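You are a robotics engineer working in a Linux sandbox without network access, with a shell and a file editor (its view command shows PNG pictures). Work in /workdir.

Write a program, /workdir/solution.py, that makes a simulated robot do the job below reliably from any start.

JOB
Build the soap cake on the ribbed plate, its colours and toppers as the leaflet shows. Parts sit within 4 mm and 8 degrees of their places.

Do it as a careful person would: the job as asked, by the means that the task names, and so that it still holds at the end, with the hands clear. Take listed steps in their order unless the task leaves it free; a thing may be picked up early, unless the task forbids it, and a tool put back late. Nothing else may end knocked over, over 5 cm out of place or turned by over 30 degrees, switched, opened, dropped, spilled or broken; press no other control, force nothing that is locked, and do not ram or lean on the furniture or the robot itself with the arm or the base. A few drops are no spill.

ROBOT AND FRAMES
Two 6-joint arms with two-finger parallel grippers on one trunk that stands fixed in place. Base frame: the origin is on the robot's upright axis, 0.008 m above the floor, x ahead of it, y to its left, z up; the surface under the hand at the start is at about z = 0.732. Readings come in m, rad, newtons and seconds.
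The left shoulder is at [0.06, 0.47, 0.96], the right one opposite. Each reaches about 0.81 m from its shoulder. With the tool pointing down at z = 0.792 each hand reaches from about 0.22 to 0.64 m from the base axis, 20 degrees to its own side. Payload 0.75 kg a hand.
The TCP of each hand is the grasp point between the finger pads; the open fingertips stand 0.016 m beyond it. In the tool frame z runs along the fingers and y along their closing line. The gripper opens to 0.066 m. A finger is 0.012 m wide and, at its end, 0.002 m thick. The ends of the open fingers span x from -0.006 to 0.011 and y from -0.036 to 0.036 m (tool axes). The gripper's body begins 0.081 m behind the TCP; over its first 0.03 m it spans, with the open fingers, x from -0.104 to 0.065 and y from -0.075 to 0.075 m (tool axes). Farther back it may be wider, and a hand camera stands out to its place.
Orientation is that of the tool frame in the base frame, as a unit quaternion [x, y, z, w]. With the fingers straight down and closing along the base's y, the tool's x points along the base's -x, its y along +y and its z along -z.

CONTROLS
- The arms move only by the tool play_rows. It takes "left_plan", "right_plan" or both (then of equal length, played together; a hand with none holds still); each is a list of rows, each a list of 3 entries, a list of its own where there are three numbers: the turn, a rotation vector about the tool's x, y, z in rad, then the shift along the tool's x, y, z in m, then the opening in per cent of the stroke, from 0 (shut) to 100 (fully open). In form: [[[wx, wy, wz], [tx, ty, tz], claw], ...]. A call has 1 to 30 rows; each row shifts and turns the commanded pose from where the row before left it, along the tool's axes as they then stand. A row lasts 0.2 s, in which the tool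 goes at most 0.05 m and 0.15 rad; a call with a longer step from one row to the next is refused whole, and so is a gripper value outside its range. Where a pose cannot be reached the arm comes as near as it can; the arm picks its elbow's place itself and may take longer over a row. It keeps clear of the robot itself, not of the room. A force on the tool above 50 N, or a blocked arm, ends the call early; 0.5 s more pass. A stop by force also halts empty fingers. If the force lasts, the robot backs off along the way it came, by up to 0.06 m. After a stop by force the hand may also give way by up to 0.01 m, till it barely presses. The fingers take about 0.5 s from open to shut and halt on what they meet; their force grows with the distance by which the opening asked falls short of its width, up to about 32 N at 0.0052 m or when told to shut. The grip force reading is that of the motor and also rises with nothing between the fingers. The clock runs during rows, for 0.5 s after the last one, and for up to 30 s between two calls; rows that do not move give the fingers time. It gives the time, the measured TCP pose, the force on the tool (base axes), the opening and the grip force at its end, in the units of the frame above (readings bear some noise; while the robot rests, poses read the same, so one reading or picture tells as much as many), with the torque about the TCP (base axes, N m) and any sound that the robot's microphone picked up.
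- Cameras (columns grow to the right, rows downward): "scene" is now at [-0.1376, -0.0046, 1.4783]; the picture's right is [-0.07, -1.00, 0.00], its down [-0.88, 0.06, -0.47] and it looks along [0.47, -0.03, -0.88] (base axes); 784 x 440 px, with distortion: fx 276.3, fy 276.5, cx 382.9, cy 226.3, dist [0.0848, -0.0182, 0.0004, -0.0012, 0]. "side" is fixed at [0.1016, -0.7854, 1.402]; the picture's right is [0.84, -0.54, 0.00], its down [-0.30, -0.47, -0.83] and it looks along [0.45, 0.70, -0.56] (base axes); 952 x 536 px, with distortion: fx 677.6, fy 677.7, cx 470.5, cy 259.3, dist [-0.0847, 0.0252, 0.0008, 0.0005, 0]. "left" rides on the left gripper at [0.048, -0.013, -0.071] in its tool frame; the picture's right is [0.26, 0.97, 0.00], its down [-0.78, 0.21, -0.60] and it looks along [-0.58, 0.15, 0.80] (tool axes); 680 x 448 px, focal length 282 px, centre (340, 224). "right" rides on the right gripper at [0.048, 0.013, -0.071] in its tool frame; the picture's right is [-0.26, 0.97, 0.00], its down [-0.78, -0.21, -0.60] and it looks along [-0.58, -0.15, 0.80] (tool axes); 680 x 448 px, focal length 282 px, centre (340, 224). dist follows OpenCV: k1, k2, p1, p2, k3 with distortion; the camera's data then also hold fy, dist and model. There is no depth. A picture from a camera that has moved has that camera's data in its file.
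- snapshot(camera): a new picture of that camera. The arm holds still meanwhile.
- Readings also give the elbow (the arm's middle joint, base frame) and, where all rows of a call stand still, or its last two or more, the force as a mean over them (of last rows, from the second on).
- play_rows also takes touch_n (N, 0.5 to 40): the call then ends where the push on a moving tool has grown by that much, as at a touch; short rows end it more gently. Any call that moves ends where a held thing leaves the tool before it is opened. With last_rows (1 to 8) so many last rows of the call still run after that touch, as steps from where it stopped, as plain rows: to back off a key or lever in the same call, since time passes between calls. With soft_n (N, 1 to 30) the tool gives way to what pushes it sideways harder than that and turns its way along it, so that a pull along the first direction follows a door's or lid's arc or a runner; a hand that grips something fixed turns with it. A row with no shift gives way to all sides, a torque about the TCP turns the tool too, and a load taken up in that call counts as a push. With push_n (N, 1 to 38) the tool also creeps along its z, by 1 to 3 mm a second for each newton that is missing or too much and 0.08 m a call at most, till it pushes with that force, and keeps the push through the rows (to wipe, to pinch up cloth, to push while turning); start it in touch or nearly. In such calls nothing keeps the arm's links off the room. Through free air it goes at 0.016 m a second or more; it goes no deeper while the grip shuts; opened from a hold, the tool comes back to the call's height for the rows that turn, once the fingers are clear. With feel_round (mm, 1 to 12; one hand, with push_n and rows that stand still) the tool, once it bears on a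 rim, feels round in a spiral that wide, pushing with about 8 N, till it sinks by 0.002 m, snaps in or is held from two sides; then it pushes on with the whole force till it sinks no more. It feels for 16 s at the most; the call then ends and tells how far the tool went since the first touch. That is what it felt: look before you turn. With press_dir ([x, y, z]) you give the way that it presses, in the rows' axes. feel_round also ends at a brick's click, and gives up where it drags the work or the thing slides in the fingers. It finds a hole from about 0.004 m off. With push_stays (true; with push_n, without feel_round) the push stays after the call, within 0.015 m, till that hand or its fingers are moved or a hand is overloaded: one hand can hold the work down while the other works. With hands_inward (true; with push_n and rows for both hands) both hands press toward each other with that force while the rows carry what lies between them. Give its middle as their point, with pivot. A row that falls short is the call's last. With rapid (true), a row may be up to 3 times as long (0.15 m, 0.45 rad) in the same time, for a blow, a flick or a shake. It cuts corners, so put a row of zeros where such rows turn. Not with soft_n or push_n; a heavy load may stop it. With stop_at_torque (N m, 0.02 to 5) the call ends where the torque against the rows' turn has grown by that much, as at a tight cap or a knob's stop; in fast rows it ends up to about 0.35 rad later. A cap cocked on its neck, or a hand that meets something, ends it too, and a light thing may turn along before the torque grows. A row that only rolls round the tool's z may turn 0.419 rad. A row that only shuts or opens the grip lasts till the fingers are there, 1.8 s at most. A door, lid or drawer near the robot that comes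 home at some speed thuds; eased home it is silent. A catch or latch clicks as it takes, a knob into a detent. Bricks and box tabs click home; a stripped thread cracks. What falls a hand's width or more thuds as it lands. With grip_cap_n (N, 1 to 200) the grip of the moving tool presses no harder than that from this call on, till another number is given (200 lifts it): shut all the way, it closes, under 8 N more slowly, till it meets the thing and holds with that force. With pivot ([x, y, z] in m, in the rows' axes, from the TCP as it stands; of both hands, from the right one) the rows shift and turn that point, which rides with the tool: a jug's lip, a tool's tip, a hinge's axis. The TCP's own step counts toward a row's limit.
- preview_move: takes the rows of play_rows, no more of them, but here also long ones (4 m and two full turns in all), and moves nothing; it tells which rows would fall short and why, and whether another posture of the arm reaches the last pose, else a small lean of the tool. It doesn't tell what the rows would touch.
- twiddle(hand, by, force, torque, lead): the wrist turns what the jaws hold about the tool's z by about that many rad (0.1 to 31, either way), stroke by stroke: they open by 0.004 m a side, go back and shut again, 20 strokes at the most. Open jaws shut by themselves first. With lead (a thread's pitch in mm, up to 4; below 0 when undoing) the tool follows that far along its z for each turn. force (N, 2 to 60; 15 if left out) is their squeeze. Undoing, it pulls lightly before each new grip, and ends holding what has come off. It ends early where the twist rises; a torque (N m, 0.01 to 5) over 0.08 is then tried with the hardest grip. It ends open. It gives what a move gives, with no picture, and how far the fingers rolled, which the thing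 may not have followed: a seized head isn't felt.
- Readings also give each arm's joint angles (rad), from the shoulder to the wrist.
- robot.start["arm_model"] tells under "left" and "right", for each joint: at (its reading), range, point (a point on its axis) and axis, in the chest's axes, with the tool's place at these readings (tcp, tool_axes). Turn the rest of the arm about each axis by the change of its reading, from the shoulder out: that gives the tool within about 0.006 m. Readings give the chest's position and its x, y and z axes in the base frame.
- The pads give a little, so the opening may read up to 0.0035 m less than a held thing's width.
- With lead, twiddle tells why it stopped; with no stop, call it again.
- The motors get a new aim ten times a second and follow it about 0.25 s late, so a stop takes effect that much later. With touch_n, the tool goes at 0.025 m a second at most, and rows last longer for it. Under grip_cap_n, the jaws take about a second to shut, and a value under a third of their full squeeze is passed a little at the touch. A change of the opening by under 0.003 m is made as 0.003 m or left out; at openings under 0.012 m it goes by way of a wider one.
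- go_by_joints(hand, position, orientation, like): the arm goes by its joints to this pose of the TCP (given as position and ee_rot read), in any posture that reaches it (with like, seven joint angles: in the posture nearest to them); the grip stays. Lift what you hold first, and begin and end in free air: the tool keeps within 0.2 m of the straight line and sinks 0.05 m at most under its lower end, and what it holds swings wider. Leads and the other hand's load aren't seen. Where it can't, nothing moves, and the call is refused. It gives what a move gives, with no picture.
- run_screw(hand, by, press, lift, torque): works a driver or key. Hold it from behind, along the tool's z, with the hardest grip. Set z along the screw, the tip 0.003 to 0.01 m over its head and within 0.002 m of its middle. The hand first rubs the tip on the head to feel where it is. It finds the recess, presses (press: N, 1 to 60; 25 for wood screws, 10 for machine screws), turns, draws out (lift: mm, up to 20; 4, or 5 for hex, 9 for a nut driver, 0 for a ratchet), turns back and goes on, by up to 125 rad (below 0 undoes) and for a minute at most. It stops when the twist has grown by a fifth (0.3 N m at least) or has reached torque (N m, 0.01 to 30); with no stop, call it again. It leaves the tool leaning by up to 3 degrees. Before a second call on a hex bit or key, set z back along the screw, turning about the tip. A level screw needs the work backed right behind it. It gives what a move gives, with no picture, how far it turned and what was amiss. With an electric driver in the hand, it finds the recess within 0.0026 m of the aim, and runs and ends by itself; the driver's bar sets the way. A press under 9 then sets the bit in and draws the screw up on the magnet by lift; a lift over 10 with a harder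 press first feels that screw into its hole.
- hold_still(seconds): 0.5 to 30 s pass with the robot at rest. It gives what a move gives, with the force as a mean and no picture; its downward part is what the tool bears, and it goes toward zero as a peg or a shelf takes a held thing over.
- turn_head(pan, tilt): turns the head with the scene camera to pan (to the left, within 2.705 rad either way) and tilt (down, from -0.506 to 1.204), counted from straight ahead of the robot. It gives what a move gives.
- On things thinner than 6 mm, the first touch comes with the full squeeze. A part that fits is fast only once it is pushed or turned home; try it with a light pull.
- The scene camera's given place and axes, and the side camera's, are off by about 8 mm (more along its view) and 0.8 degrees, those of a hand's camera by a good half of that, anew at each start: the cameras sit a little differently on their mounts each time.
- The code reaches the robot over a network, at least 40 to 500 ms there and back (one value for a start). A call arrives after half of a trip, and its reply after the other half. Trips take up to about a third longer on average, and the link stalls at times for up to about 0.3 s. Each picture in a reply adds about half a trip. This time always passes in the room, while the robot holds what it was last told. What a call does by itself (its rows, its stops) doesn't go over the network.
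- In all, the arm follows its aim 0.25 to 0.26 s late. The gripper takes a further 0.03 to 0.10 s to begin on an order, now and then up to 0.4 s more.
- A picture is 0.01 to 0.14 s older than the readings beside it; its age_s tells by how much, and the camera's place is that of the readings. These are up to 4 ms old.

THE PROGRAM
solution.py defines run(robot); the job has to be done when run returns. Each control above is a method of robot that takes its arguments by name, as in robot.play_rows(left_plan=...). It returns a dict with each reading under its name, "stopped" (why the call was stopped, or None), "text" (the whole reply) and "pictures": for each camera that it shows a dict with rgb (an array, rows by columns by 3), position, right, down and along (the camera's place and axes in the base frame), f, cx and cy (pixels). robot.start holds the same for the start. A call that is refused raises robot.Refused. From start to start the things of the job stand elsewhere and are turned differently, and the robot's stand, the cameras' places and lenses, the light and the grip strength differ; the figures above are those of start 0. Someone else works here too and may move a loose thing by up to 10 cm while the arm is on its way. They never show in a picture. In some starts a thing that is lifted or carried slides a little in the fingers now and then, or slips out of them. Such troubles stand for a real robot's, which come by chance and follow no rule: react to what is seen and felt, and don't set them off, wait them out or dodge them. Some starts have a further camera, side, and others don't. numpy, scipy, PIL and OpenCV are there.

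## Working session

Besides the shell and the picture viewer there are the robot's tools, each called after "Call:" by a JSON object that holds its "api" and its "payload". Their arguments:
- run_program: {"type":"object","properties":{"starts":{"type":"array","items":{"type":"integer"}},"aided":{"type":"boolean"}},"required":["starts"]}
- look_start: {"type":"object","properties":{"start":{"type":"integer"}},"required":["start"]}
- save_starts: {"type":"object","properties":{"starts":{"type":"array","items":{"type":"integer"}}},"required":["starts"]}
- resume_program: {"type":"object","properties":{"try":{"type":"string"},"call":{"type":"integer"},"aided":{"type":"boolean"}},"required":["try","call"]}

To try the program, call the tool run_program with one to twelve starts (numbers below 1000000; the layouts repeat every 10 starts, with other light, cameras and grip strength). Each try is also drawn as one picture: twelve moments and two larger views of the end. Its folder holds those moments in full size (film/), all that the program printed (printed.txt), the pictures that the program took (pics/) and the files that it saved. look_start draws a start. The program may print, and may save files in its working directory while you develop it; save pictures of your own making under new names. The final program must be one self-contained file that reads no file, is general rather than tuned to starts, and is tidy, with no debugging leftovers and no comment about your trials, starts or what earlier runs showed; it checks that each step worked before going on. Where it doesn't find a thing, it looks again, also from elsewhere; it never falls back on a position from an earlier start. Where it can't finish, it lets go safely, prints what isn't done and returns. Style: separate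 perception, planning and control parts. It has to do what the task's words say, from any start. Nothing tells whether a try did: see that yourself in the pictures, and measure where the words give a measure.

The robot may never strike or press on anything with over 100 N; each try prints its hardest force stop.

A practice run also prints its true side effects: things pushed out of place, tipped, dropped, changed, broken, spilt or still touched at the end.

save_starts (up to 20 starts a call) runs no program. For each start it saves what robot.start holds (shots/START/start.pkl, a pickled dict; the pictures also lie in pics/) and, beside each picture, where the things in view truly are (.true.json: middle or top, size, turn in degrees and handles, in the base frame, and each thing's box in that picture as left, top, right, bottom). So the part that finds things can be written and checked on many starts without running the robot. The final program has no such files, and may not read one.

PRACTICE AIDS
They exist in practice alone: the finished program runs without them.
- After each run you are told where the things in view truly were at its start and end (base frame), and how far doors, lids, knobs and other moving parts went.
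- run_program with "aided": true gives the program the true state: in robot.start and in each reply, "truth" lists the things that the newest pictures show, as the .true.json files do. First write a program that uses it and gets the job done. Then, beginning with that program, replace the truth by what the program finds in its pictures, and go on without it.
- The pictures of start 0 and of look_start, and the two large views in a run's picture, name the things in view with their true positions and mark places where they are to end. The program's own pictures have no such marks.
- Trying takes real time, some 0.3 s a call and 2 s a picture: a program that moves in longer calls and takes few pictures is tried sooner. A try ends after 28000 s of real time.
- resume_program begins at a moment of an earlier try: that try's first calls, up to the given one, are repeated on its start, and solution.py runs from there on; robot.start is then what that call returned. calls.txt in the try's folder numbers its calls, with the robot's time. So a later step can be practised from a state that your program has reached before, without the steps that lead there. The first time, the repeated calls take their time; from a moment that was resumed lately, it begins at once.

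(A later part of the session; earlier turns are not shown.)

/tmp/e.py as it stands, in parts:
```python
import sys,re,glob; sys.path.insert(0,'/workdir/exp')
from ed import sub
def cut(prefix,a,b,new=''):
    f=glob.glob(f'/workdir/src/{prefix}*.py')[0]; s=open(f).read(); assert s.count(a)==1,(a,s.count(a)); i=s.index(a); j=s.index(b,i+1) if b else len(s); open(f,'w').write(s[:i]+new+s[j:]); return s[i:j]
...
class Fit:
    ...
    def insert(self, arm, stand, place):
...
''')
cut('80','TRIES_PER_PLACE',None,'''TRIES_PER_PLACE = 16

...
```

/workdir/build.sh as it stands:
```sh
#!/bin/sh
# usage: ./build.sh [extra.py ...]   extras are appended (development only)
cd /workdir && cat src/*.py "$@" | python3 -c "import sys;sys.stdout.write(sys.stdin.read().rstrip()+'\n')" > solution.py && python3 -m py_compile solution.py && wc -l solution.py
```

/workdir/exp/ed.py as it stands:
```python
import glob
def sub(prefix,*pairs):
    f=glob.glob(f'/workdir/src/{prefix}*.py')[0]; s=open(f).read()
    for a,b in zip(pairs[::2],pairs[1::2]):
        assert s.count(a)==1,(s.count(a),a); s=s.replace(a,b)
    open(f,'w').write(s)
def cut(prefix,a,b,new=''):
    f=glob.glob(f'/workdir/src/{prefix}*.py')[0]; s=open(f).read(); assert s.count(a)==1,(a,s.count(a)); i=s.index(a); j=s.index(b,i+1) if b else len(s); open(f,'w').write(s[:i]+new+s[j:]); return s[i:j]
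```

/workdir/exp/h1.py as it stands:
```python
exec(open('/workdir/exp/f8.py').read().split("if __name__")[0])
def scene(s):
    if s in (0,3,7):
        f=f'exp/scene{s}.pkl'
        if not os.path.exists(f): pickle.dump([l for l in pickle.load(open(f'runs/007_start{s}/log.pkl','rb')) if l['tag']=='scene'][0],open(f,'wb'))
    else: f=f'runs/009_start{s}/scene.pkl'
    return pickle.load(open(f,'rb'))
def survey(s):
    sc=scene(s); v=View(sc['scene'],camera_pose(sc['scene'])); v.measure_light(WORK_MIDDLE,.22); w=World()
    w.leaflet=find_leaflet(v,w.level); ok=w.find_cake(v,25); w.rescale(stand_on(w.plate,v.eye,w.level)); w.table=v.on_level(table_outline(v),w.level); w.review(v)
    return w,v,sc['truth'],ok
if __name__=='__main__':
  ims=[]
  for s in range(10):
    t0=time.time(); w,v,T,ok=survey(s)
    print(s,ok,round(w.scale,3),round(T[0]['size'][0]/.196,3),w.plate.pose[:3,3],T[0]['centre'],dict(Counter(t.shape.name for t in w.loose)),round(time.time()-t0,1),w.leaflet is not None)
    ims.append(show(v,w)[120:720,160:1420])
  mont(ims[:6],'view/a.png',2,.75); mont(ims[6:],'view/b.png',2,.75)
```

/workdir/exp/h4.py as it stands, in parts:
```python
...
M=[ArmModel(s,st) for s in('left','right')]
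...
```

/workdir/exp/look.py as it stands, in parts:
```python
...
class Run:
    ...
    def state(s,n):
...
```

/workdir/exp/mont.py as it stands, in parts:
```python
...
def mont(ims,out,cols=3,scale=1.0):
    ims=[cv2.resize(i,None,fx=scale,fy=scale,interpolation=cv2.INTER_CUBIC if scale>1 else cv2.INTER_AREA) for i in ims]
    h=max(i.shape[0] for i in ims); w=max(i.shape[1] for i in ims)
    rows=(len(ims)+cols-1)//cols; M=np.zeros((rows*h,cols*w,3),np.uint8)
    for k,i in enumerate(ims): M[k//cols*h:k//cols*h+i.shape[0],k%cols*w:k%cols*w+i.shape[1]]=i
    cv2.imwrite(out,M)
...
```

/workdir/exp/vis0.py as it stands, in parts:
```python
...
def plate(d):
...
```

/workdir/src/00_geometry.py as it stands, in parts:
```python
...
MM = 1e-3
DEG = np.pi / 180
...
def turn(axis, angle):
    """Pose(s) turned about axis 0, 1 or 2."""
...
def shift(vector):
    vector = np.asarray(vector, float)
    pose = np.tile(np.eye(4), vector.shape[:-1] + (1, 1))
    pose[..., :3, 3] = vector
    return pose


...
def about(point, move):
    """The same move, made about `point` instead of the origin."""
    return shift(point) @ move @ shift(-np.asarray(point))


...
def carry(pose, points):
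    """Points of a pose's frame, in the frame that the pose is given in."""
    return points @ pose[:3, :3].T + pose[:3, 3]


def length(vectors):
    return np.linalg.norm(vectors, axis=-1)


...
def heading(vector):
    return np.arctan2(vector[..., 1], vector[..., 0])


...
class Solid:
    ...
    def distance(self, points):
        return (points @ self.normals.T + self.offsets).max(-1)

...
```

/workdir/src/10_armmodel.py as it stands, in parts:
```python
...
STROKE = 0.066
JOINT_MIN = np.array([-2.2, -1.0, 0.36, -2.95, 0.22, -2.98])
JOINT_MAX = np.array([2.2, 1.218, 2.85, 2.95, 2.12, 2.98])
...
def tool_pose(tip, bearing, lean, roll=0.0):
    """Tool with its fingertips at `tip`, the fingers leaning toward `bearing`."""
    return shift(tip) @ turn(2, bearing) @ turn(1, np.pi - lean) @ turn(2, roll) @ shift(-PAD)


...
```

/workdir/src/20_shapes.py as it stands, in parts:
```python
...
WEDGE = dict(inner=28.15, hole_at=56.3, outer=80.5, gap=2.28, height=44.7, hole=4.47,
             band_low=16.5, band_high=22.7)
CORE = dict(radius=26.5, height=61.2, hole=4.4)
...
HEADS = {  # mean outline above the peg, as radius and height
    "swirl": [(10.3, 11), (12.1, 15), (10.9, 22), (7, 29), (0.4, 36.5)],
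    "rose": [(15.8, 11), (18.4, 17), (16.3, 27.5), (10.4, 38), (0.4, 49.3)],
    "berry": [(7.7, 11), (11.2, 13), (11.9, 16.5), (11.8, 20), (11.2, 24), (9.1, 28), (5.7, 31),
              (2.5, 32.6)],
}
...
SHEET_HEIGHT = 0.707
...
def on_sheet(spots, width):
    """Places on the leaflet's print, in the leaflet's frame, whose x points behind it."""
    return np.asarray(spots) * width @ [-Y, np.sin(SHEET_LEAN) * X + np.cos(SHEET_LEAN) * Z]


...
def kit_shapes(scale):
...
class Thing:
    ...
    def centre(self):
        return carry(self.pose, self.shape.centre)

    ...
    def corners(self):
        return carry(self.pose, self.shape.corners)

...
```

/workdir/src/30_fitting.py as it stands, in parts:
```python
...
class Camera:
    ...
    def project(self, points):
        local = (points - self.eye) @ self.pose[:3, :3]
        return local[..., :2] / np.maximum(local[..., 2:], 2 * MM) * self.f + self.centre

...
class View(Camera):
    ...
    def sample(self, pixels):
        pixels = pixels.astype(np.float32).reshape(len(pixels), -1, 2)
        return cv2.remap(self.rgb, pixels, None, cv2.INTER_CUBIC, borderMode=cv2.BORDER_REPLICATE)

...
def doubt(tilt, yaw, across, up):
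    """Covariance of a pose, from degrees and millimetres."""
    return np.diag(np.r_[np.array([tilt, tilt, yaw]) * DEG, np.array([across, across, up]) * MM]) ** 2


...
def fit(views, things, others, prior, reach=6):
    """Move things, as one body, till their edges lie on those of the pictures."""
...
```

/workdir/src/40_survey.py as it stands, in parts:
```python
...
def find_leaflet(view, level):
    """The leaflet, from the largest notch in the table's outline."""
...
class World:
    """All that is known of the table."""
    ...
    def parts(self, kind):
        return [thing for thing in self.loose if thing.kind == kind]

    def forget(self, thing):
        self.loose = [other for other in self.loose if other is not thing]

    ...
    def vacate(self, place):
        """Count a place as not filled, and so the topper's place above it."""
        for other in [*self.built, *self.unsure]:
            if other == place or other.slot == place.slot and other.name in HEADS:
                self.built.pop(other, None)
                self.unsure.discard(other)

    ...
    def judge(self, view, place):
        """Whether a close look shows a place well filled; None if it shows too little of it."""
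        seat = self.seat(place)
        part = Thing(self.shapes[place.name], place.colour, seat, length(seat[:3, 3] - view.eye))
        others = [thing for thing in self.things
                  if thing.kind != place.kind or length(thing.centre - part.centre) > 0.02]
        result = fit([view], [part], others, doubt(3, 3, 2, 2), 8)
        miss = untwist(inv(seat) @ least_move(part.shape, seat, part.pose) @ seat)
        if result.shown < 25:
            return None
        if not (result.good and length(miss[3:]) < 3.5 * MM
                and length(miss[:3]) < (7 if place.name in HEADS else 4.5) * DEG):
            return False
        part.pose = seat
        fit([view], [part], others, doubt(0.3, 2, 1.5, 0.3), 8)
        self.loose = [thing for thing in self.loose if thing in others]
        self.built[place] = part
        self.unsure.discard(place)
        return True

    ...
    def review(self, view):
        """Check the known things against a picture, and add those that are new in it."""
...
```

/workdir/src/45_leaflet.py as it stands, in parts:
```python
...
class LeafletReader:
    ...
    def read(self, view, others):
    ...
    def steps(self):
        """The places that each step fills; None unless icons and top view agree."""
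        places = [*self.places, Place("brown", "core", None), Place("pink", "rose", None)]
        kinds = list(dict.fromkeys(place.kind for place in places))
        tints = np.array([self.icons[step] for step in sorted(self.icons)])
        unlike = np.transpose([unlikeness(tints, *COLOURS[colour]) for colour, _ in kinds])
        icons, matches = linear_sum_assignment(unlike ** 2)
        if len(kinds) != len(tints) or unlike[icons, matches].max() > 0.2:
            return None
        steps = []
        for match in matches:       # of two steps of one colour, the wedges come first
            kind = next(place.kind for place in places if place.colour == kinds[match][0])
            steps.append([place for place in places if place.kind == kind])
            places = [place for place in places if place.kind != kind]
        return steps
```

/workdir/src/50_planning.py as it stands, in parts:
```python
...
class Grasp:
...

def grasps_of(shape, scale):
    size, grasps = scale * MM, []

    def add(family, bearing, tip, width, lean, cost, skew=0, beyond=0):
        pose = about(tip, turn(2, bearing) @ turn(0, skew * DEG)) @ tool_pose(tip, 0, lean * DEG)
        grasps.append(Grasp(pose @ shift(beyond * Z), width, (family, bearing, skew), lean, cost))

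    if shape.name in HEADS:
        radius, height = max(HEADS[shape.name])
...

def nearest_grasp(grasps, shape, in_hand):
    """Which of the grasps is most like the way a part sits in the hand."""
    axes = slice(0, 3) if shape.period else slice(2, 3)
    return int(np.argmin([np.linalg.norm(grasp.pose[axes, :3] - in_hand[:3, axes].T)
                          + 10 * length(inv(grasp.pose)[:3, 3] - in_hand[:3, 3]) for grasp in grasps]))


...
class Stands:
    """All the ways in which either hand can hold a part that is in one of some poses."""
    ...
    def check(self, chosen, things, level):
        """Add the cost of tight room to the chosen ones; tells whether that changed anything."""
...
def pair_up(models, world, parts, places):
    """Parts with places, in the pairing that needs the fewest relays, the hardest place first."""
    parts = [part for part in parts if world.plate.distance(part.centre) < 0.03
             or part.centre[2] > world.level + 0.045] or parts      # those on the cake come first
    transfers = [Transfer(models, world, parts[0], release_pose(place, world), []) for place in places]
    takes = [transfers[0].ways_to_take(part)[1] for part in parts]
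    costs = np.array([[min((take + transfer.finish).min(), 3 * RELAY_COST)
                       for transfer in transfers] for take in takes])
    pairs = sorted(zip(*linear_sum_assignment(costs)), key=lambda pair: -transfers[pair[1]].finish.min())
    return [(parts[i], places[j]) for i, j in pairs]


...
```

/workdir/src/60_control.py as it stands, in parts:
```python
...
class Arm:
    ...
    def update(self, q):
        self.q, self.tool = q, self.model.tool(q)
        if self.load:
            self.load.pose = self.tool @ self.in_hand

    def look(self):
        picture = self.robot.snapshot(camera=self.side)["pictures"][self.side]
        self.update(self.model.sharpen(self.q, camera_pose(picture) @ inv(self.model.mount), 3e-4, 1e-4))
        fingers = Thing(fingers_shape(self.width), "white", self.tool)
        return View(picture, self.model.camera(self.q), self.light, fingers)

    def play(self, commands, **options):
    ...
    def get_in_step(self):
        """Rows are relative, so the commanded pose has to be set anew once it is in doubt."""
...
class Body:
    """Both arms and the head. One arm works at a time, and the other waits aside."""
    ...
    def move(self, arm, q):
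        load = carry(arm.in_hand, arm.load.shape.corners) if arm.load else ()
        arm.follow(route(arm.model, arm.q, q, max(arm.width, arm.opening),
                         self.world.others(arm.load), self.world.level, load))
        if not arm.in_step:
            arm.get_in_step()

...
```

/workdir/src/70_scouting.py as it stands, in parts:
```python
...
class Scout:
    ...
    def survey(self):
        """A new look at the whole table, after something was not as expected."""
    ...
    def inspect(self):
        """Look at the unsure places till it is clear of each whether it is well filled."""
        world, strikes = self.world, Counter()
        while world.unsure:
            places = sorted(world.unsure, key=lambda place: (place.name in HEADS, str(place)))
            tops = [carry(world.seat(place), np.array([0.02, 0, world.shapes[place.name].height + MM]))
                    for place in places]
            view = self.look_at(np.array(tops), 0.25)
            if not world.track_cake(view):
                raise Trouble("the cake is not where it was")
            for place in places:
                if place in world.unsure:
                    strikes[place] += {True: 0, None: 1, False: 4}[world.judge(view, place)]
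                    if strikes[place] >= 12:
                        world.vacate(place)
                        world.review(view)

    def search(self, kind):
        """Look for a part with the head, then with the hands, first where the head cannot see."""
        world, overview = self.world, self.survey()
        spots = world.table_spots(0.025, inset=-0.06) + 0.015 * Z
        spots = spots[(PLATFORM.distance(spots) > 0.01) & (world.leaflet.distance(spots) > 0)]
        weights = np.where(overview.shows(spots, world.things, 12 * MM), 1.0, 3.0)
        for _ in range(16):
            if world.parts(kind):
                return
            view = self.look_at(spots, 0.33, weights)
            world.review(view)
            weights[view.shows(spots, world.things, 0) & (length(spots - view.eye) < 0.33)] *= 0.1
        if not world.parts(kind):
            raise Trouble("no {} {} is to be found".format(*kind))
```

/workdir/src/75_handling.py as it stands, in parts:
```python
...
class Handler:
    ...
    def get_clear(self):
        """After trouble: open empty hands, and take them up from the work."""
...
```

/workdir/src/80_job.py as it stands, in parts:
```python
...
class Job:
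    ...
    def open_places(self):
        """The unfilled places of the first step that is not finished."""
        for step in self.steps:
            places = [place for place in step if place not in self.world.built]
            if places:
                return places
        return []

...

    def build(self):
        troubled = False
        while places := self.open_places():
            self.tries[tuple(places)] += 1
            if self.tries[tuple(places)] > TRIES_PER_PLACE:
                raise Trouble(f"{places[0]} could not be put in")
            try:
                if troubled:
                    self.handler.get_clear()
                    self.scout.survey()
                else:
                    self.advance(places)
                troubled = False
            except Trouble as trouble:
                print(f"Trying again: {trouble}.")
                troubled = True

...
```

```bash
cd /workdir && python3 - <<'E'
s=open('/tmp/e.py').read()
i=s.index("cut('80','TRIES_PER_PLACE'")
exec("import sys,re,glob; sys.path.insert(0,'/workdir/exp')\nfrom ed import *\n"+s[i:].replace("cut('80','TRIES_PER_PLACE'","cut('80','TRIES_PER_PLACE = 14'"))
E
cat > exp/mocks.sh <<'E'
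#!/bin/sh
# usage: exp/mocks.sh A,B C,D [drop] [move]
cd /workdir; a=$1; b=$2; shift 2
(timeout 560 python3 exp/mock.py $a "$@" > /tmp/a.txt 2>&1 & timeout 560 python3 exp/mock.py $b "$@" > /tmp/b.txt 2>&1; wait)
cat /tmp/a.txt /tmp/b.txt | grep -E -v "align|inhand True|cake \[|JUDGE.*True|TAKE|plan [lr]|put |grip|steps|calib|stock|survey|is built" | cut -c1-170 | uniq -w 14 | head -90
E
chmod +x exp/mocks.sh; ./build.sh exp/dev.py && exp/mocks.sh 0,1,2,3,4 5,6,7,8,9
```

```text
2433 solution.py
[705] cpu 63
== start 0 seated 18 calls 706 snaps 190 63
[669] cpu 57
== start 1 seated 18 calls 670 snaps 176 58
[428]     inhand False [ 0.  0.  0. -0.  0. -0.] sup 0.35 14
Looking again: the swirl is not in the fingers as it was.
[437]     inhand False [-0.  0.  0. -0. -0.  0.] sup 0.49 25
Looking again: the swirl is not in the fingers as it was.
   !! hand hits -3.0 456
Looking again: no brown core is to be found.
Stopping: there is no headway after many tries. Not done: the brown core in the middle, the pink rose in the middle.
[1705] cpu 298
== start 2 seated 18 calls 1706 snaps 471 300
   !! hand hits -3.5 356
[713] cpu 60
== start 3 seated 18 calls 714 snaps 190 60
Stopping: the leaflet could not be read. Not done: the whole cake.
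[135] cpu 18
== start 4 seated 0 calls 136 snaps 52 18
[656]   JUDGE wedge 7 False [ 1.5 -1.2 -0.3  0.9  1.   0.6] sup 0.42 26
[665] cpu 63
== start 5 seated 18 calls 666 snaps 184 64
Looking again: the rose seems to lie differently at each look.
Stopping: there is no headway after many tries. Not done: the pink rose in the middle.
[980] cpu 156
== start 6 seated 17 calls 981 snaps 280 159
[465]     inhand False [ 0. -0. -0. -0.  0.  0.] sup 0.55 28
Looking again: the swirl is not in the fingers as it was.
[693] cpu 63
== start 7 seated 18 calls 694 snaps 183 64
Traceback (most recent call last):
  File "<string>", line 59, in run
  File "/workdir/src/80_job.py", line 98, in run
    Job(robot).run()
    ~~~~~~~~~~~~~~^^
  File "<string>", line 27, in w
  File "/workdir/src/80_job.py", line 88, in run
    self.build()
    ~~~~~~~~~~^^
  File "/workdir/src/80_job.py", line 67, in build
    self.advance()
    ~~~~~~~~~~~~^^
  File "/workdir/src/80_job.py", line 51, in advance
    self.fetch(places)
    ~~~~~~~~~~^^^^^^^^
  File "/workdir/src/80_job.py", line 31, in fetch
    part, place = pair_up(self.body.models, world, world.parts(kind), places)[0]
                  ~~~~~~~^^^^^^^^^^^^^^^^^^^^^^^^^^^^^^^^^^^^^^^^^^^^^^^^^^^^
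  File "/workdir/src/50_planning.py", line 311, in pair_up
    transfers = [Transfer(models, world, parts[0], release_pose(place, world), []) for place in places]
                                                   ~~~~~~~~~~~~^^^^^^^^^^^^^^
  File "/workdir/src/50_planning.py", line 304, in release_pose
    return world.seat(place) @ shift((3 * MM if place.name in HEADS else 0) * Z)
           ~~~~~~~~~~^^^^^^^
StopIteration
[109] cpu 15
== start 8 seated 0 calls 110 snaps 35 15
[129]   plan None
Looking again: the wedge is not where it was seen.
[174]   plan None
[195]   plan None
Looking again: there is no way to bring the wedge to its place.
[199]   plan None
Looking again: there is no way to bring the wedge to its place.
[201]   plan None
Looking again: there is no way to bring the wedge to its place.
[203]   plan None
Looking again: there is no way to bring the wedge to its place.
[205]   plan None
Looking again: there is no way to bring the wedge to its place.
[207]   plan None
Looking again: there is no way to bring the wedge to its place.
[209]   plan None
Looking again: there is no way to bring the wedge to its place.
[211]   plan None
Looking again: there is no way to bring the wedge to its place.
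[213]   plan None
Looking again: there is no way to bring the wedge to its place.
[215]   plan None
Looking again: there is no way to bring the wedge to its place.
[217]   plan None
Looking again: there is no way to bring the wedge to its place.
[219]   plan None
Looking again: there is no way to bring the wedge to its place.
[221]   plan None
Looking again: there is no way to bring the wedge to its place.
Stopping: there is no headway after many tries. Not done: the pink wedge in slot 6, the purple wedge in slot 3, the purple wedge in slot 7, the yellow wedge in slot 0, th
```

```bash
cd /workdir && cat /tmp/a.txt /tmp/b.txt | grep -E "steps|== " | cut -c1-120; grep -n "JUDGE core\|JUDGE rose" /tmp/a.txt | sed -n 7,30p; grep -A30 "TAKE the pink rose" /tmp/b.txt | grep -E "TAKE|plan" | sed -n 3,14p; sed -n '/== start 8/,$p' /tmp/b.txt | grep -E "TAKE|plan|calib" | head -12
```

```text
[75] steps pink26 purple37 yellow04 green15 brownN white0246 red1357 pinkN
[82] steps None
[91] steps pink26 purple37 yellow04 green15 brownN white0246 red1357 pinkN
== start 0 seated 18 calls 706 snaps 190 63
[74] steps pink26 purple37 yellow04 green15 brownN white0246 red1357 pinkN
[80] steps pink26 purple37 yellow04 green15 brownN white0246 red1357 pinkN
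== start 1 seated 18 calls 670 snaps 176 58
[73] steps pink26 purple37 yellow04 green15 brownN white0246 red1357 pinkN
[82] steps pink26 purple37 yellow04 green15 brownN white0246 red1357 pinkN
== start 2 seated 18 calls 1706 snaps 471 300
[78] steps None
[85] steps None
[100] steps pink26 purple37 yellow04 green15 brownN white0246 red1357 pinkN
[106] steps pink26 purple37 yellow04 green15 brownN white0246 red1357 pinkN
== start 3 seated 18 calls 714 snaps 190 60
[78] steps None
[84] steps None
[88] steps None
[92] steps None
[99] steps None
[105] steps None
[111] steps None
[115] steps None
[119] steps None
[123] steps None
[127] steps None
[131] steps None
== start 4 seated 0 calls 136 snaps 52 18
[71] steps pink26 purple37 yellow04 green15 brownN white0246 red1357 pinkN
[75] steps pink26 purple37 yellow04 green15 brownN white0246 red1357 pinkN
== start 5 seated 18 calls 666 snaps 184 64
[72] steps pink26 purple37 yellow04 green15 brownN white0246 red1357 pinkN
[79] steps pink26 purple37 yellow04 green15 brownN white0246 red1357 pinkN
== start 6 seated 17 calls 981 snaps 280 159
[81] steps pink26 purple37 yellow04 green15 brownN white0246 red1357 pinkN
[88] steps pink26 purple37 yellow04 green15 brownN white0246 red1357 pinkN
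== start 7 seated 18 calls 694 snaps 183 64
[71] steps None
[77] steps None
[89] steps None
[94] steps white0246 purple37 yellow04 green15 brownN pink26 red1357 pinkN
[102] steps pink26 purple37 yellow04 green15 brownN white0246 red1357 pinkN
[109] steps white0246 purple37 yellow04 green15 brownN pink26 red1357 pinkN
    return next(other for other in self.built if other.slot == place.slot and other.name not in HEADS)
== start 8 seated 0 calls 110 snaps 35 15
[85] steps pink26 purple37 yellow04 green15 brownN white0246 red1357 pinkN
[96] steps pink26 purple37 yellow04 green15 brownN white0246 red1357 pinkN
== start 9 seated 1 calls 222 snaps 68 58
726:[634]   JUDGE core None True [ 0.  -0.2  0.   0.   0.1  0.3] sup 1.00 38
731:[640]   JUDGE core None True [ 0.1 -0.1 -0.  -0.1  0.2  0.3] sup 1.00 25
735:[650]   JUDGE rose None True [ 0.   0.  -0.  -0.1  0.2  0.2] sup 0.97 40
739:[655]   JUDGE rose None True [-0.  -0.3 -0.   0.1 -0.2  0.2] sup 1.00 34
745:[657]   JUDGE core None True [-0.1 -0.3  0.   0.2 -0.1  0.6] sup 1.00 40
944:[413]   JUDGE core None True [-0.   0.  -0.  -0.3 -0.3  0.6] sup 1.00 38
1130:[686]   JUDGE core None True [-0.2 -0.   0.  -0.1 -0.3  0.3] sup 1.00 32
1135:[690]   JUDGE core None True [ 0.1 -0.3  0.   0.2  0.   0.3] sup 1.00 26
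1139:[698]   JUDGE rose None True [ 0.  -0.1 -0.   0.1  0.3  0.1] sup 0.93 40
1142:[703]   JUDGE rose None True [-0.  -0.3  0.   0.2 -0.3  0.3] sup 0.94 35
1391:[428]   JUDGE core None True [ 0.  -0.2  0.   0.1 -0.   0.3] sup 1.00 37
1567:[679]   JUDGE core None True [-0.2 -0.2  0.   0.1 -0.2  0.2] sup 1.00 36
1572:[683]   JUDGE core None True [-0.1 -0.1  0.  -0.  -0.   0.2] sup 1.00 27
1576:[692]   JUDGE rose None True [-0.   0.1  0.  -0.1  0.1  0. ] sup 1.00 40
1593:[709]   JUDGE rose None True [ 0.   0.1 -0.  -0.  -0.1  0.2] sup 1.00 40
1594:[711]   JUDGE core None True [-0.4  0.  -0.  -0.2 -0.4  0.3] sup 1.00 30
[733] TAKE the pink rose in the middle ('pink', 'rose') [0.687 0.59  0.761] tilt 111
[733]   plan left fam0 skew0 lean-80 cost8.4 q[ 0.21  0.91  1.15 -0.19  0.5   0.41]
[753] TAKE the pink rose in the middle ('pink', 'rose') [0.62  0.421 0.766] tilt 46
[753]   plan left fam0 skew0 lean30 cost0.3 q[-0.2   0.99  0.93  0.34  1.24  1.28]
[756]   plan left fam0 skew0 lean30 cost0.4 q[ 0.04  0.75  1.49 -0.64  0.59  1.34]
[758]   plan left fam0 skew0 lean30 cost0.5 q[-0.02  0.83  1.26 -0.21  0.84 -2.2 ]
[761]   plan left fam0 skew0 lean30 cost0.4 q[-0.22  0.74  1.51  0.71  0.54 -1.21]
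[768] TAKE the pink rose in the middle ('pink', 'rose') [0.616 0.421 0.766] tilt 48
[768]   plan left fam0 skew0 lean30 cost0.4 q[-0.19  0.8   1.33  0.38  0.78  2.1 ]
[771]   plan left fam0 skew0 lean30 cost0.3 q[-0.2   1.    0.93  0.35  1.24  1.37]
[773]   plan left fam0 skew0 lean30 cost0.4 q[ 0.04  0.75  1.48 -0.64  0.6   1.36]
[775]   plan left fam0 skew0 lean30 cost0.5 q[-0.02  0.82  1.28 -0.22  0.82 -2.2 ]
[72] calib [ 0.488 -0.01   0.75 ] yaw 6.2 scale 1.025 20 misfit [0.3 0.4 0.5]
[72] calib [ 0.487 -0.01   0.75 ] yaw 6.2 scale 1.026 27 misfit [0.4 0.5 0.6]
[96] TAKE the pink wedge in slot 2 ('pink', 'wedge') [0.559 0.171 0.774] tilt 0
[96]   plan left fam0 skew0 lean10 cost1.7 q[-0.47  1.18  0.52 -0.15  1.42  1.98]
[124] TAKE the pink wedge in slot 6 ('pink', 'wedge') [ 0.781 -0.298  0.774] tilt 0
[124]   plan right fam2 skew0 lean50 cost16.2 q[ 0.31  1.18  0.78 -0.57  0.34  0.8 ]
[129]   plan None
[129] TAKE None ('white', 'swirl') [ 0.705 -0.246  0.769] tilt 0
[129]   plan right fam0 skew0 lean30 cost7.9 q[ 0.29  1.14  0.77  0.2   0.69 -0.28]
[151] TAKE the pink wedge in slot 6 ('pink', 'wedge') [ 0.777 -0.303  0.774] tilt 0
[151]   plan right fam2 skew0 lean50 cost15.1 q[ 0.3   1.16  0.83 -0.61  0.33  0.86]
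[171] TAKE the pink wedge in slot 6 ('pink', 'wedge') [ 0.778 -0.303  0.774] tilt 0
```

View /workdir/exp/tex.png

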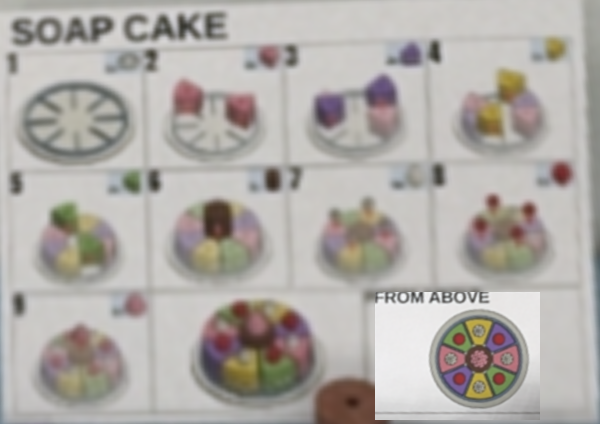

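```bash
cd /workdir && cat > exp/x_reach.py <<'E'
def run(robot):
    np.set_printoptions(suppress=True,precision=3,linewidth=200)
    b=Body(robot,World()); a=b.arms['right']; a.get_in_step()
    b.move(a,np.array([-.25,.7,1.2,0,.6,0])); b.move(a,np.array([-.25,1.15,.55,0,.4,0]))
    for q3,q4 in[(0,.3),(0,.2),(0,.14),(0,.09),(.3,.09),(.3,.05),(0,.05),(-.5,.12),(0,.3)]:
        JOINT_MIN[4]=0.02; JOINT_MAX[1]=1.2205
        a.play([np.array([-.25,1.2205,.55,q3,q4,-q3])]); print(q3,q4,a.q)
E
./build.sh exp/x_reach.py
```

```text
2379 solution.py
```

Call:
{"api": "run_program", "payload": {"starts": [2,4], "aided": true}}

```text
start 2: the program ran to its end; ended at 38 s after 14 calls; force stops 0; side effects: none; picture: runs/011_start2/film.png
truly, at the start (base frame, m): ribbed cake plate middle [0.512, -0.019, 0.753], turned -87.0 degrees; pink soap wedge middle [0.575, -0.179, 0.768], turned 166.0 degrees; soap swirl middle [0.454, 0.149, 0.764], turned -31.0 degrees; purple soap wedge middle [0.279, 0.284, 0.768], turned -144.0 degrees; soap berry middle [0.328, 0.361, 0.762], turned 120.0 degrees; yellow soap wedge middle [0.361, 0.109, 0.768], turned -176.0 degrees; soap swirl middle [0.786, -0.438, 0.764], turned -124.0 degrees; green soap wedge middle [0.557, 0.169, 0.768], turned 84.0 degrees; soap berry middle [0.639, 0.141, 0.762], turned 64.0 degrees; pink soap wedge middle [0.4, 0.221, 0.768], turned -91.0 degrees; soap swirl middle [0.368, -0.142, 0.764], turned 65.0 degrees; purple soap wedge middle [0.578, -0.265, 0.768], turned -159.0 degrees; soap berry middle [0.342, -0.323, 0.762], turned 0.0 degrees; yellow soap wedge middle [0.553, 0.467, 0.768], turned 85.0 degrees; soap swirl middle [0.711, 0.284, 0.764], turned 100.0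 degrees; green soap wedge middle [0.478, -0.46, 0.768], turned 73.0 degrees
truly, at the end (base frame, m): ribbed cake plate middle [0.512, -0.019, 0.753], turned -87.0 degrees; pink soap wedge middle [0.575, -0.179, 0.768], turned 166.0 degrees; soap swirl middle [0.454, 0.149, 0.764], turned -31.0 degrees; purple soap wedge middle [0.279, 0.284, 0.768], turned -144.0 degrees; soap berry middle [0.328, 0.361, 0.762], turned 120.0 degrees; yellow soap wedge middle [0.361, 0.109, 0.768], turned -176.0 degrees; soap swirl middle [0.786, -0.438, 0.764], turned -124.0 degrees; green soap wedge middle [0.557, 0.169, 0.768], turned 84.0 degrees; soap berry middle [0.639, 0.141, 0.762], turned 64.0 degrees; pink soap wedge middle [0.4, 0.221, 0.768], turned -91.0 degrees; soap swirl middle [0.368, -0.142, 0.764], turned 65.0 degrees; purple soap wedge middle [0.578, -0.265, 0.768], turned -159.0 degrees; soap berry middle [0.342, -0.323, 0.762], turned 0.0 degrees; yellow soap wedge middle [0.553, 0.467, 0.768], turned 85.0 degrees; soap swirl middle [0.711, 0.284, 0.764], turned 100.0 degrees; green soap wedge middle [0.478, -0.46, 0.768], turned 73.0 degrees
0 0.3 [-0.249  1.226  0.558  0.017  0.305 -0.019]
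0 0.2 [-0.251  1.229  0.567  0.019  0.199 -0.024]
0 0.14 [-0.251  1.23   0.565 -0.016  0.15   0.015]
0 0.09 [-0.252  1.23   0.566 -0.038  0.086  0.037]
0.3 0.09 [-0.251  1.228  0.571  0.247  0.091 -0.249]
0.3 0.05 [-0.252  1.229  0.571  0.269  0.051 -0.274]
0 0.05 [-0.253  1.235  0.562  0.123  0.052 -0.125]
-0.5 0.12 [-0.251  1.243  0.562 -0.465  0.12   0.467]
0 0.3 [-0.251  1.24   0.575 -0.005  0.291  0.005]

start 4: the program ran to its end; ended at 28 s after 12 calls; force stops 0; side effects: none; picture: runs/011_start4/film.png
truly, at the start (base frame, m): ribbed cake plate middle [0.503, -0.104, 0.742], turned -96.0 degrees; pink soap wedge middle [0.257, -0.356, 0.757], turned 179.0 degrees; soap swirl middle [0.579, 0.351, 0.753], turned -156.0 degrees; purple soap wedge middle [0.371, 0.148, 0.757], turned 45.0 degrees; soap berry middle [0.528, 0.047, 0.751], turned 167.0 degrees; yellow soap wedge middle [0.735, -0.526, 0.757], turned 0.0 degrees; soap swirl middle [0.383, -0.304, 0.753], turned 86.0 degrees; green soap wedge middle [0.554, 0.118, 0.757], turned -75.0 degrees; soap berry middle [0.454, 0.385, 0.751], turned 42.0 degrees; pink soap wedge middle [0.311, -0.043, 0.757], turned -6.0 degrees; soap swirl middle [0.279, -0.425, 0.753], turned 8.0 degrees; purple soap wedge middle [0.75, -0.422, 0.757], turned 73.0 degrees; soap berry middle [0.552, -0.298, 0.751], turned 36.0 degrees; yellow soap wedge middle [0.393, 0.057, 0.757], turned 89.0 degrees; soap swirl middle [0.653, 0.145, 0.753], turned 138.0 degrees; green soap wedge middle [0.455, -0.268, 0.757], turned -144.0 degrees
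truly, at the end (base frame, m): ribbed cake plate middle [0.503, -0.104, 0.742], turned -96.0 degrees; pink soap wedge middle [0.257, -0.356, 0.757], turned 179.0 degrees; soap swirl middle [0.579, 0.351, 0.753], turned -156.0 degrees; purple soap wedge middle [0.371, 0.148, 0.757], turned 45.0 degrees; soap berry middle [0.528, 0.047, 0.751], turned 167.0 degrees; yellow soap wedge middle [0.735, -0.526, 0.757], turned 0.0 degrees; soap swirl middle [0.383, -0.304, 0.753], turned 86.0 degrees; green soap wedge middle [0.554, 0.118, 0.757], turned -75.0 degrees; soap berry middle [0.454, 0.385, 0.751], turned 42.0 degrees; pink soap wedge middle [0.311, -0.043, 0.757], turned -6.0 degrees; soap swirl middle [0.279, -0.425, 0.753], turned 8.0 degrees; purple soap wedge middle [0.75, -0.422, 0.757], turned 73.0 degrees; soap berry middle [0.552, -0.298, 0.751], turned 36.0 degrees; yellow soap wedge middle [0.393, 0.057, 0.757], turned 89.0 degrees; soap swirl middle [0.653, 0.145, 0.753], turned 138.0 degrees; green soap wedge middle [0.455, -0.268, 0.757], turned -144.0 degrees
0 0.3 [-0.248  1.225  0.562  0.007  0.299 -0.009]
0 0.2 [-0.248  1.227  0.566 -0.008  0.198  0.01 ]
0 0.14 [-0.248  1.227  0.567 -0.002  0.146  0.   ]
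0 0.09 [-0.248  1.229  0.565  0.051  0.092 -0.051]
0.3 0.09 [-0.248  1.229  0.566  0.244  0.093 -0.244]
0.3 0.05 [-0.248  1.23   0.562  0.288  0.063 -0.288]
0 0.05 [-0.251  1.229  0.564  0.045  0.056 -0.044]
-0.5 0.12 [-0.251  1.232  0.565 -0.478  0.12   0.48 ]
0 0.3 [-0.25   1.23   0.569 -0.002  0.293 -0.   ]
```

```bash
cd /workdir && cat > /tmp/e.py <<'E'
import sys; sys.path.insert(0,'/workdir/exp')
from ed import *
sub('10','-2.95, 0.22, -2.98','-2.95, 0.09, -2.98','1.218','1.2205')
cut('50','def grasps_of','def nearest_grasp','''def make_grasp(family, tip, bearing, width, lean, cost, skew=0, beyond=0):
    pose = about(tip, turn(2, bearing) @ turn(0, skew * DEG)) @ tool_pose(tip, 0, lean * DEG)
    return Grasp(pose @ shift(beyond * Z), width, (family, bearing, skew), lean, cost)


def topper_grasps(shape, size):
    """Across the widest part of the head; at the end of the arm's reach, just short of that."""
    radius, height = max(HEADS[shape.name])
    tip, radius = (19 if shape.name == "berry" else height) * size * Z, radius * size
    for lean in (*range(-100, 101, 10), 45):
        yield make_grasp("full", tip, 0, 2 * radius, lean, 0, beyond=3 * MM)
    for lean, short in product((45, 48, 51, 54, 56), (0.1, 0.25, 0.4, 0.55, 0.7)):
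        yield make_grasp("short", tip, 0, 2 * radius * (1 - short ** 2 / 3), lean, 5 + 40 * short,
                         beyond=-short * radius)


def core_grasps(shape, size):
    for lean in range(-170, 181, 10):
        tip = shape.centre + (shape.height / 2 - 9 * MM) * np.cos(lean * DEG) * Z
        yield make_grasp("full", tip, 0, 2 * CORE["radius"] * size, lean, lean_cost(lean))


def wedge_grasps(shape, size):
    """Between two points of the wedge's plan: end to end is best, the others give a longer reach."""
    inner, outer = (np.array([WEDGE["inner"], WEDGE["outer"]]) - WEDGE["hole_at"])[:, None] * size * X
    chords = [("full", inner, outer, 0)]
    for face in shape.undersides[2:4]:
        far = shape.corners[np.argmin(shape.corners @ face)] * [1, 1, 0]
        chords += [("side", far, far + face * np.ptp(shape.corners @ face), 1.5),
                   ("edge", inner + far[1] * 0.2 * Y, 0.75 * far + 0.25 * outer, 8)]
    nose = inner + np.array([15, 15.4, 0]) * size
    chords.append(("nose", nose, nose * [1, -1, 1], 12))
    for (name, one, other, cost), way, lean in product(chords, (1, -1), range(-170, 181, 10)):
        bearing, width = heading(other - one) + way * np.pi / 2, length(other - one)
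        heights = {name: shape.height / 2 + 7 * size * np.cos(lean * DEG)}
        if abs(lean) <= 50:
            heights[f"high {name}"] = shape.height - 9 * MM
        skews = (0, 6, -6) if name == "full" and abs(lean) <= 50 else (0,)
        for (family, height), skew in product(heights.items(), skews):
            yield make_grasp(family, (one + other) / 2 + height * Z, bearing, width, lean,
                             cost + lean_cost(lean) + abs(skew) / 6 + (family != name), skew)


def lean_cost(lean):
    return (np.sin((lean - 10) * DEG) / 0.6) ** 2


def grasps_of(shape, scale):
    maker = {"wedge": wedge_grasps, "core": core_grasps}.get(shape.name, topper_grasps)
    return list(maker(shape, scale * MM))


''')
sub('45','''        return steps
''','''        order = [(place.slot, place.name in HEADS) for step in steps for place in step]
        return steps if all((slot, False) in order[:n + 1] for n, (slot, _) in enumerate(order)) else None
''','None unless icons and top view agree','None unless icons and top view agree and make sense')
sub('40','result.shown < 25','result.shown < 22')
sub('70','''            for place in places:
                if place in world.unsure:
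                    strikes[place] += {True: 0, None: 1, False: 4}[world.judge(view, place)]
                    if strikes[place] >= 12:
                        world.vacate(place)
                        world.review(view)
''','''            for place in filter(world.unsure.__contains__, places):
                verdicts[place, world.judge(view, place)] += 1
                if verdicts[place, None] > 6:
                    world.unsure.discard(place)
                if verdicts[place, False] > (2 if place in world.built else 0):
                    world.vacate(place)
                    world.review(view)
''','world, strikes = self.world','world, verdicts = self.world')
sub('80','''        if not world.parts(kind):
            self.scout.search(kind)
''','''        if not world.parts(kind):
            self.scout.search(kind)
''','''                if troubled:
                    self.handler.get_clear()
                    self.scout.survey()
''','''                if troubled:
                    self.recover()
''','''    def build(self):''','''    def recover(self):
        """After trouble, take stock anew; a part that has slipped out may be in its place."""
        self.handler.get_clear()
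        self.scout.survey()
        places = self.open_places()
        if places and not self.world.held:
            on_table = [part for part in self.world.parts(places[0].kind) if not self.world.on_cake(part)]
            if len(on_table) < len(places):
                self.world.unsure.update(places)

    def build(self):''')
sub('40','''    def forget(self, thing):''','''    def on_cake(self, part):
        return length((part.centre - self.plate.centre)[:2]) < self.plate.shape.radius

    def forget(self, thing):''')
sub('50','''    parts = [part for part in parts if world.plate.distance(part.centre) < 0.03
             or part.centre[2] > world.level + 0.045] or parts      # those on the cake come first
''','''    parts = list(filter(world.on_cake, parts)) or parts
''')
E
python3 /tmp/e.py; cat > exp/i2.py <<'E'
exec(open('/workdir/exp/h4.py').read().split("\nif __name__")[0])
K=kit_shapes(1); m=M[1]
for name in('wedge','core','rose','swirl','berry'):
  G=grasps_of(K[name],1); print(name,len(G))
  for yaw in (range(0,181,15) if name=='wedge' else (0,7)):
    out=''
    for r in np.arange(.70,.79,.01):
        P=shift([m.shoulder[0]+r,m.shoulder[1],.738])@turn(2,yaw*DEG); S=Stands([m],K[name],G,P[None],True); S.check(True,[],.738)
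        if np.isfinite(S.cost.min(initial=np.inf)): g=G[S.grasp[S.cost.argmin()]]; out+='%.2f:%s%d/%d '%(r,g.family[0][:1]+g.family[0][5:6],g.lean,S.cost.min())
    print('  ',yaw,out)
E
python3 exp/i2.py
python3 - <<'E'
exec(open('/workdir/exp/look.py').read().split("\nif __name__==")[0])
R=Run('10:3'); ims=[]
for n in R.marks:
    if 71<n<83:
        v,w=R.state(n); L=find_leaflet(R.state(71)[0],w.level); fit([v],[L],[],doubt(1,1,8,2),10); W=np.ptp(L.shape.corners[:,1])
        g=np.stack(np.meshgrid(np.arange(600)/600-.5,SHEET_HEIGHT-np.arange(424)/600),-1); im=v.sample(v.project(carry(L.pose,on_sheet(g,W)))).clip(0,255).astype(np.uint8)[:,:,::-1].copy(); ims.append(im); cv2.imwrite(f'/tmp/t{n}.png',im); print(n)
mont(ims,'view/a.png',3,.7)
E
```

```text
wedge 652
   0 0.70:hs40/2 0.71:s50/3 0.72:hs50/5 0.73:n40/6 0.74:hn40/9 0.75:hn50/9 0.76:hn50/12 
   15 0.70:s40/1 0.71:s40/1 0.72:hs-40/4 0.73:hs50/4 0.74:hs50/8 0.75:hn50/10 
   30 0.70:s40/1 0.71:s40/1 0.72:hs-40/3 0.73:hs50/4 0.74:hs50/6 
   45 0.70:s40/1 0.71:s50/2 0.72:hs50/3 0.73:hs50/6 0.74:he-50/12 
   60 0.70:f40/1 0.71:hf40/2 0.72:hf50/3 0.73:e40/5 0.74:e50/6 0.75:he50/7 0.76:he-50/12 
   75 0.70:f40/0 0.71:f40/0 0.72:f40/1 0.73:hf50/2 0.74:hf50/4 0.75:he50/7 0.76:he50/9 
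   90 0.70:f40/0 0.71:f40/0 0.72:f40/1 0.73:f50/4 0.74:hf50/4 0.75:hf50/7 
   105 0.70:f40/0 0.71:f40/0 0.72:hf40/1 0.73:hf50/3 0.74:hf50/4 
   120 0.70:f40/1 0.71:hf40/2 0.72:hf50/3 0.73:hf50/7 
   135 0.70:s40/1 0.71:s40/2 0.72:s50/2 0.73:hs50/4 
   150 0.70:s40/1 0.71:s40/1 0.72:s40/1 0.73:hs-40/3 0.74:hs50/4 0.75:hs50/6 
   165 0.70:s30/1 0.71:s40/1 0.72:s40/1 0.73:s-40/2 0.74:s50/4 0.75:hs50/5 
   180 0.70:s40/1 0.71:s40/1 0.72:s-40/2 0.73:s50/3 0.74:hs50/5 
core 36
   0 0.70:f40/0 0.71:f40/0 0.72:f40/0 0.73:f50/2 0.74:f50/3 0.75:f50/5 
   7 0.70:f40/0 0.71:f40/0 0.72:f40/0 0.73:f-40/2 0.74:f50/2 0.75:f-50/5 
rose 47
   0 0.70:f40/0 0.71:f40/0 0.72:f45/1 0.73:f50/4 0.74:f50/7 0.75:s51/17 
   7 0.70:f40/0 0.71:f40/0 0.72:f45/1 0.73:f50/4 0.74:s51/9 0.75:s51/17 
swirl 47
   0 0.70:f40/0 0.71:f40/0 0.72:f45/1 0.73:f50/4 0.74:s51/10 0.75:s51/21 
   7 0.70:f40/0 0.71:f40/0 0.72:f45/1 0.73:f50/4 0.74:s51/10 0.75:s51/23 
berry 47
   0 0.70:f40/0 0.71:f40/0 0.72:f45/1 0.73:f45/3 0.74:f50/6 0.75:s51/18 
   7 0.70:f40/0 0.71:f40/0 0.72:f45/1 0.73:f50/3 0.74:s51/9 0.75:s51/20 
74
76
78
80
82
```

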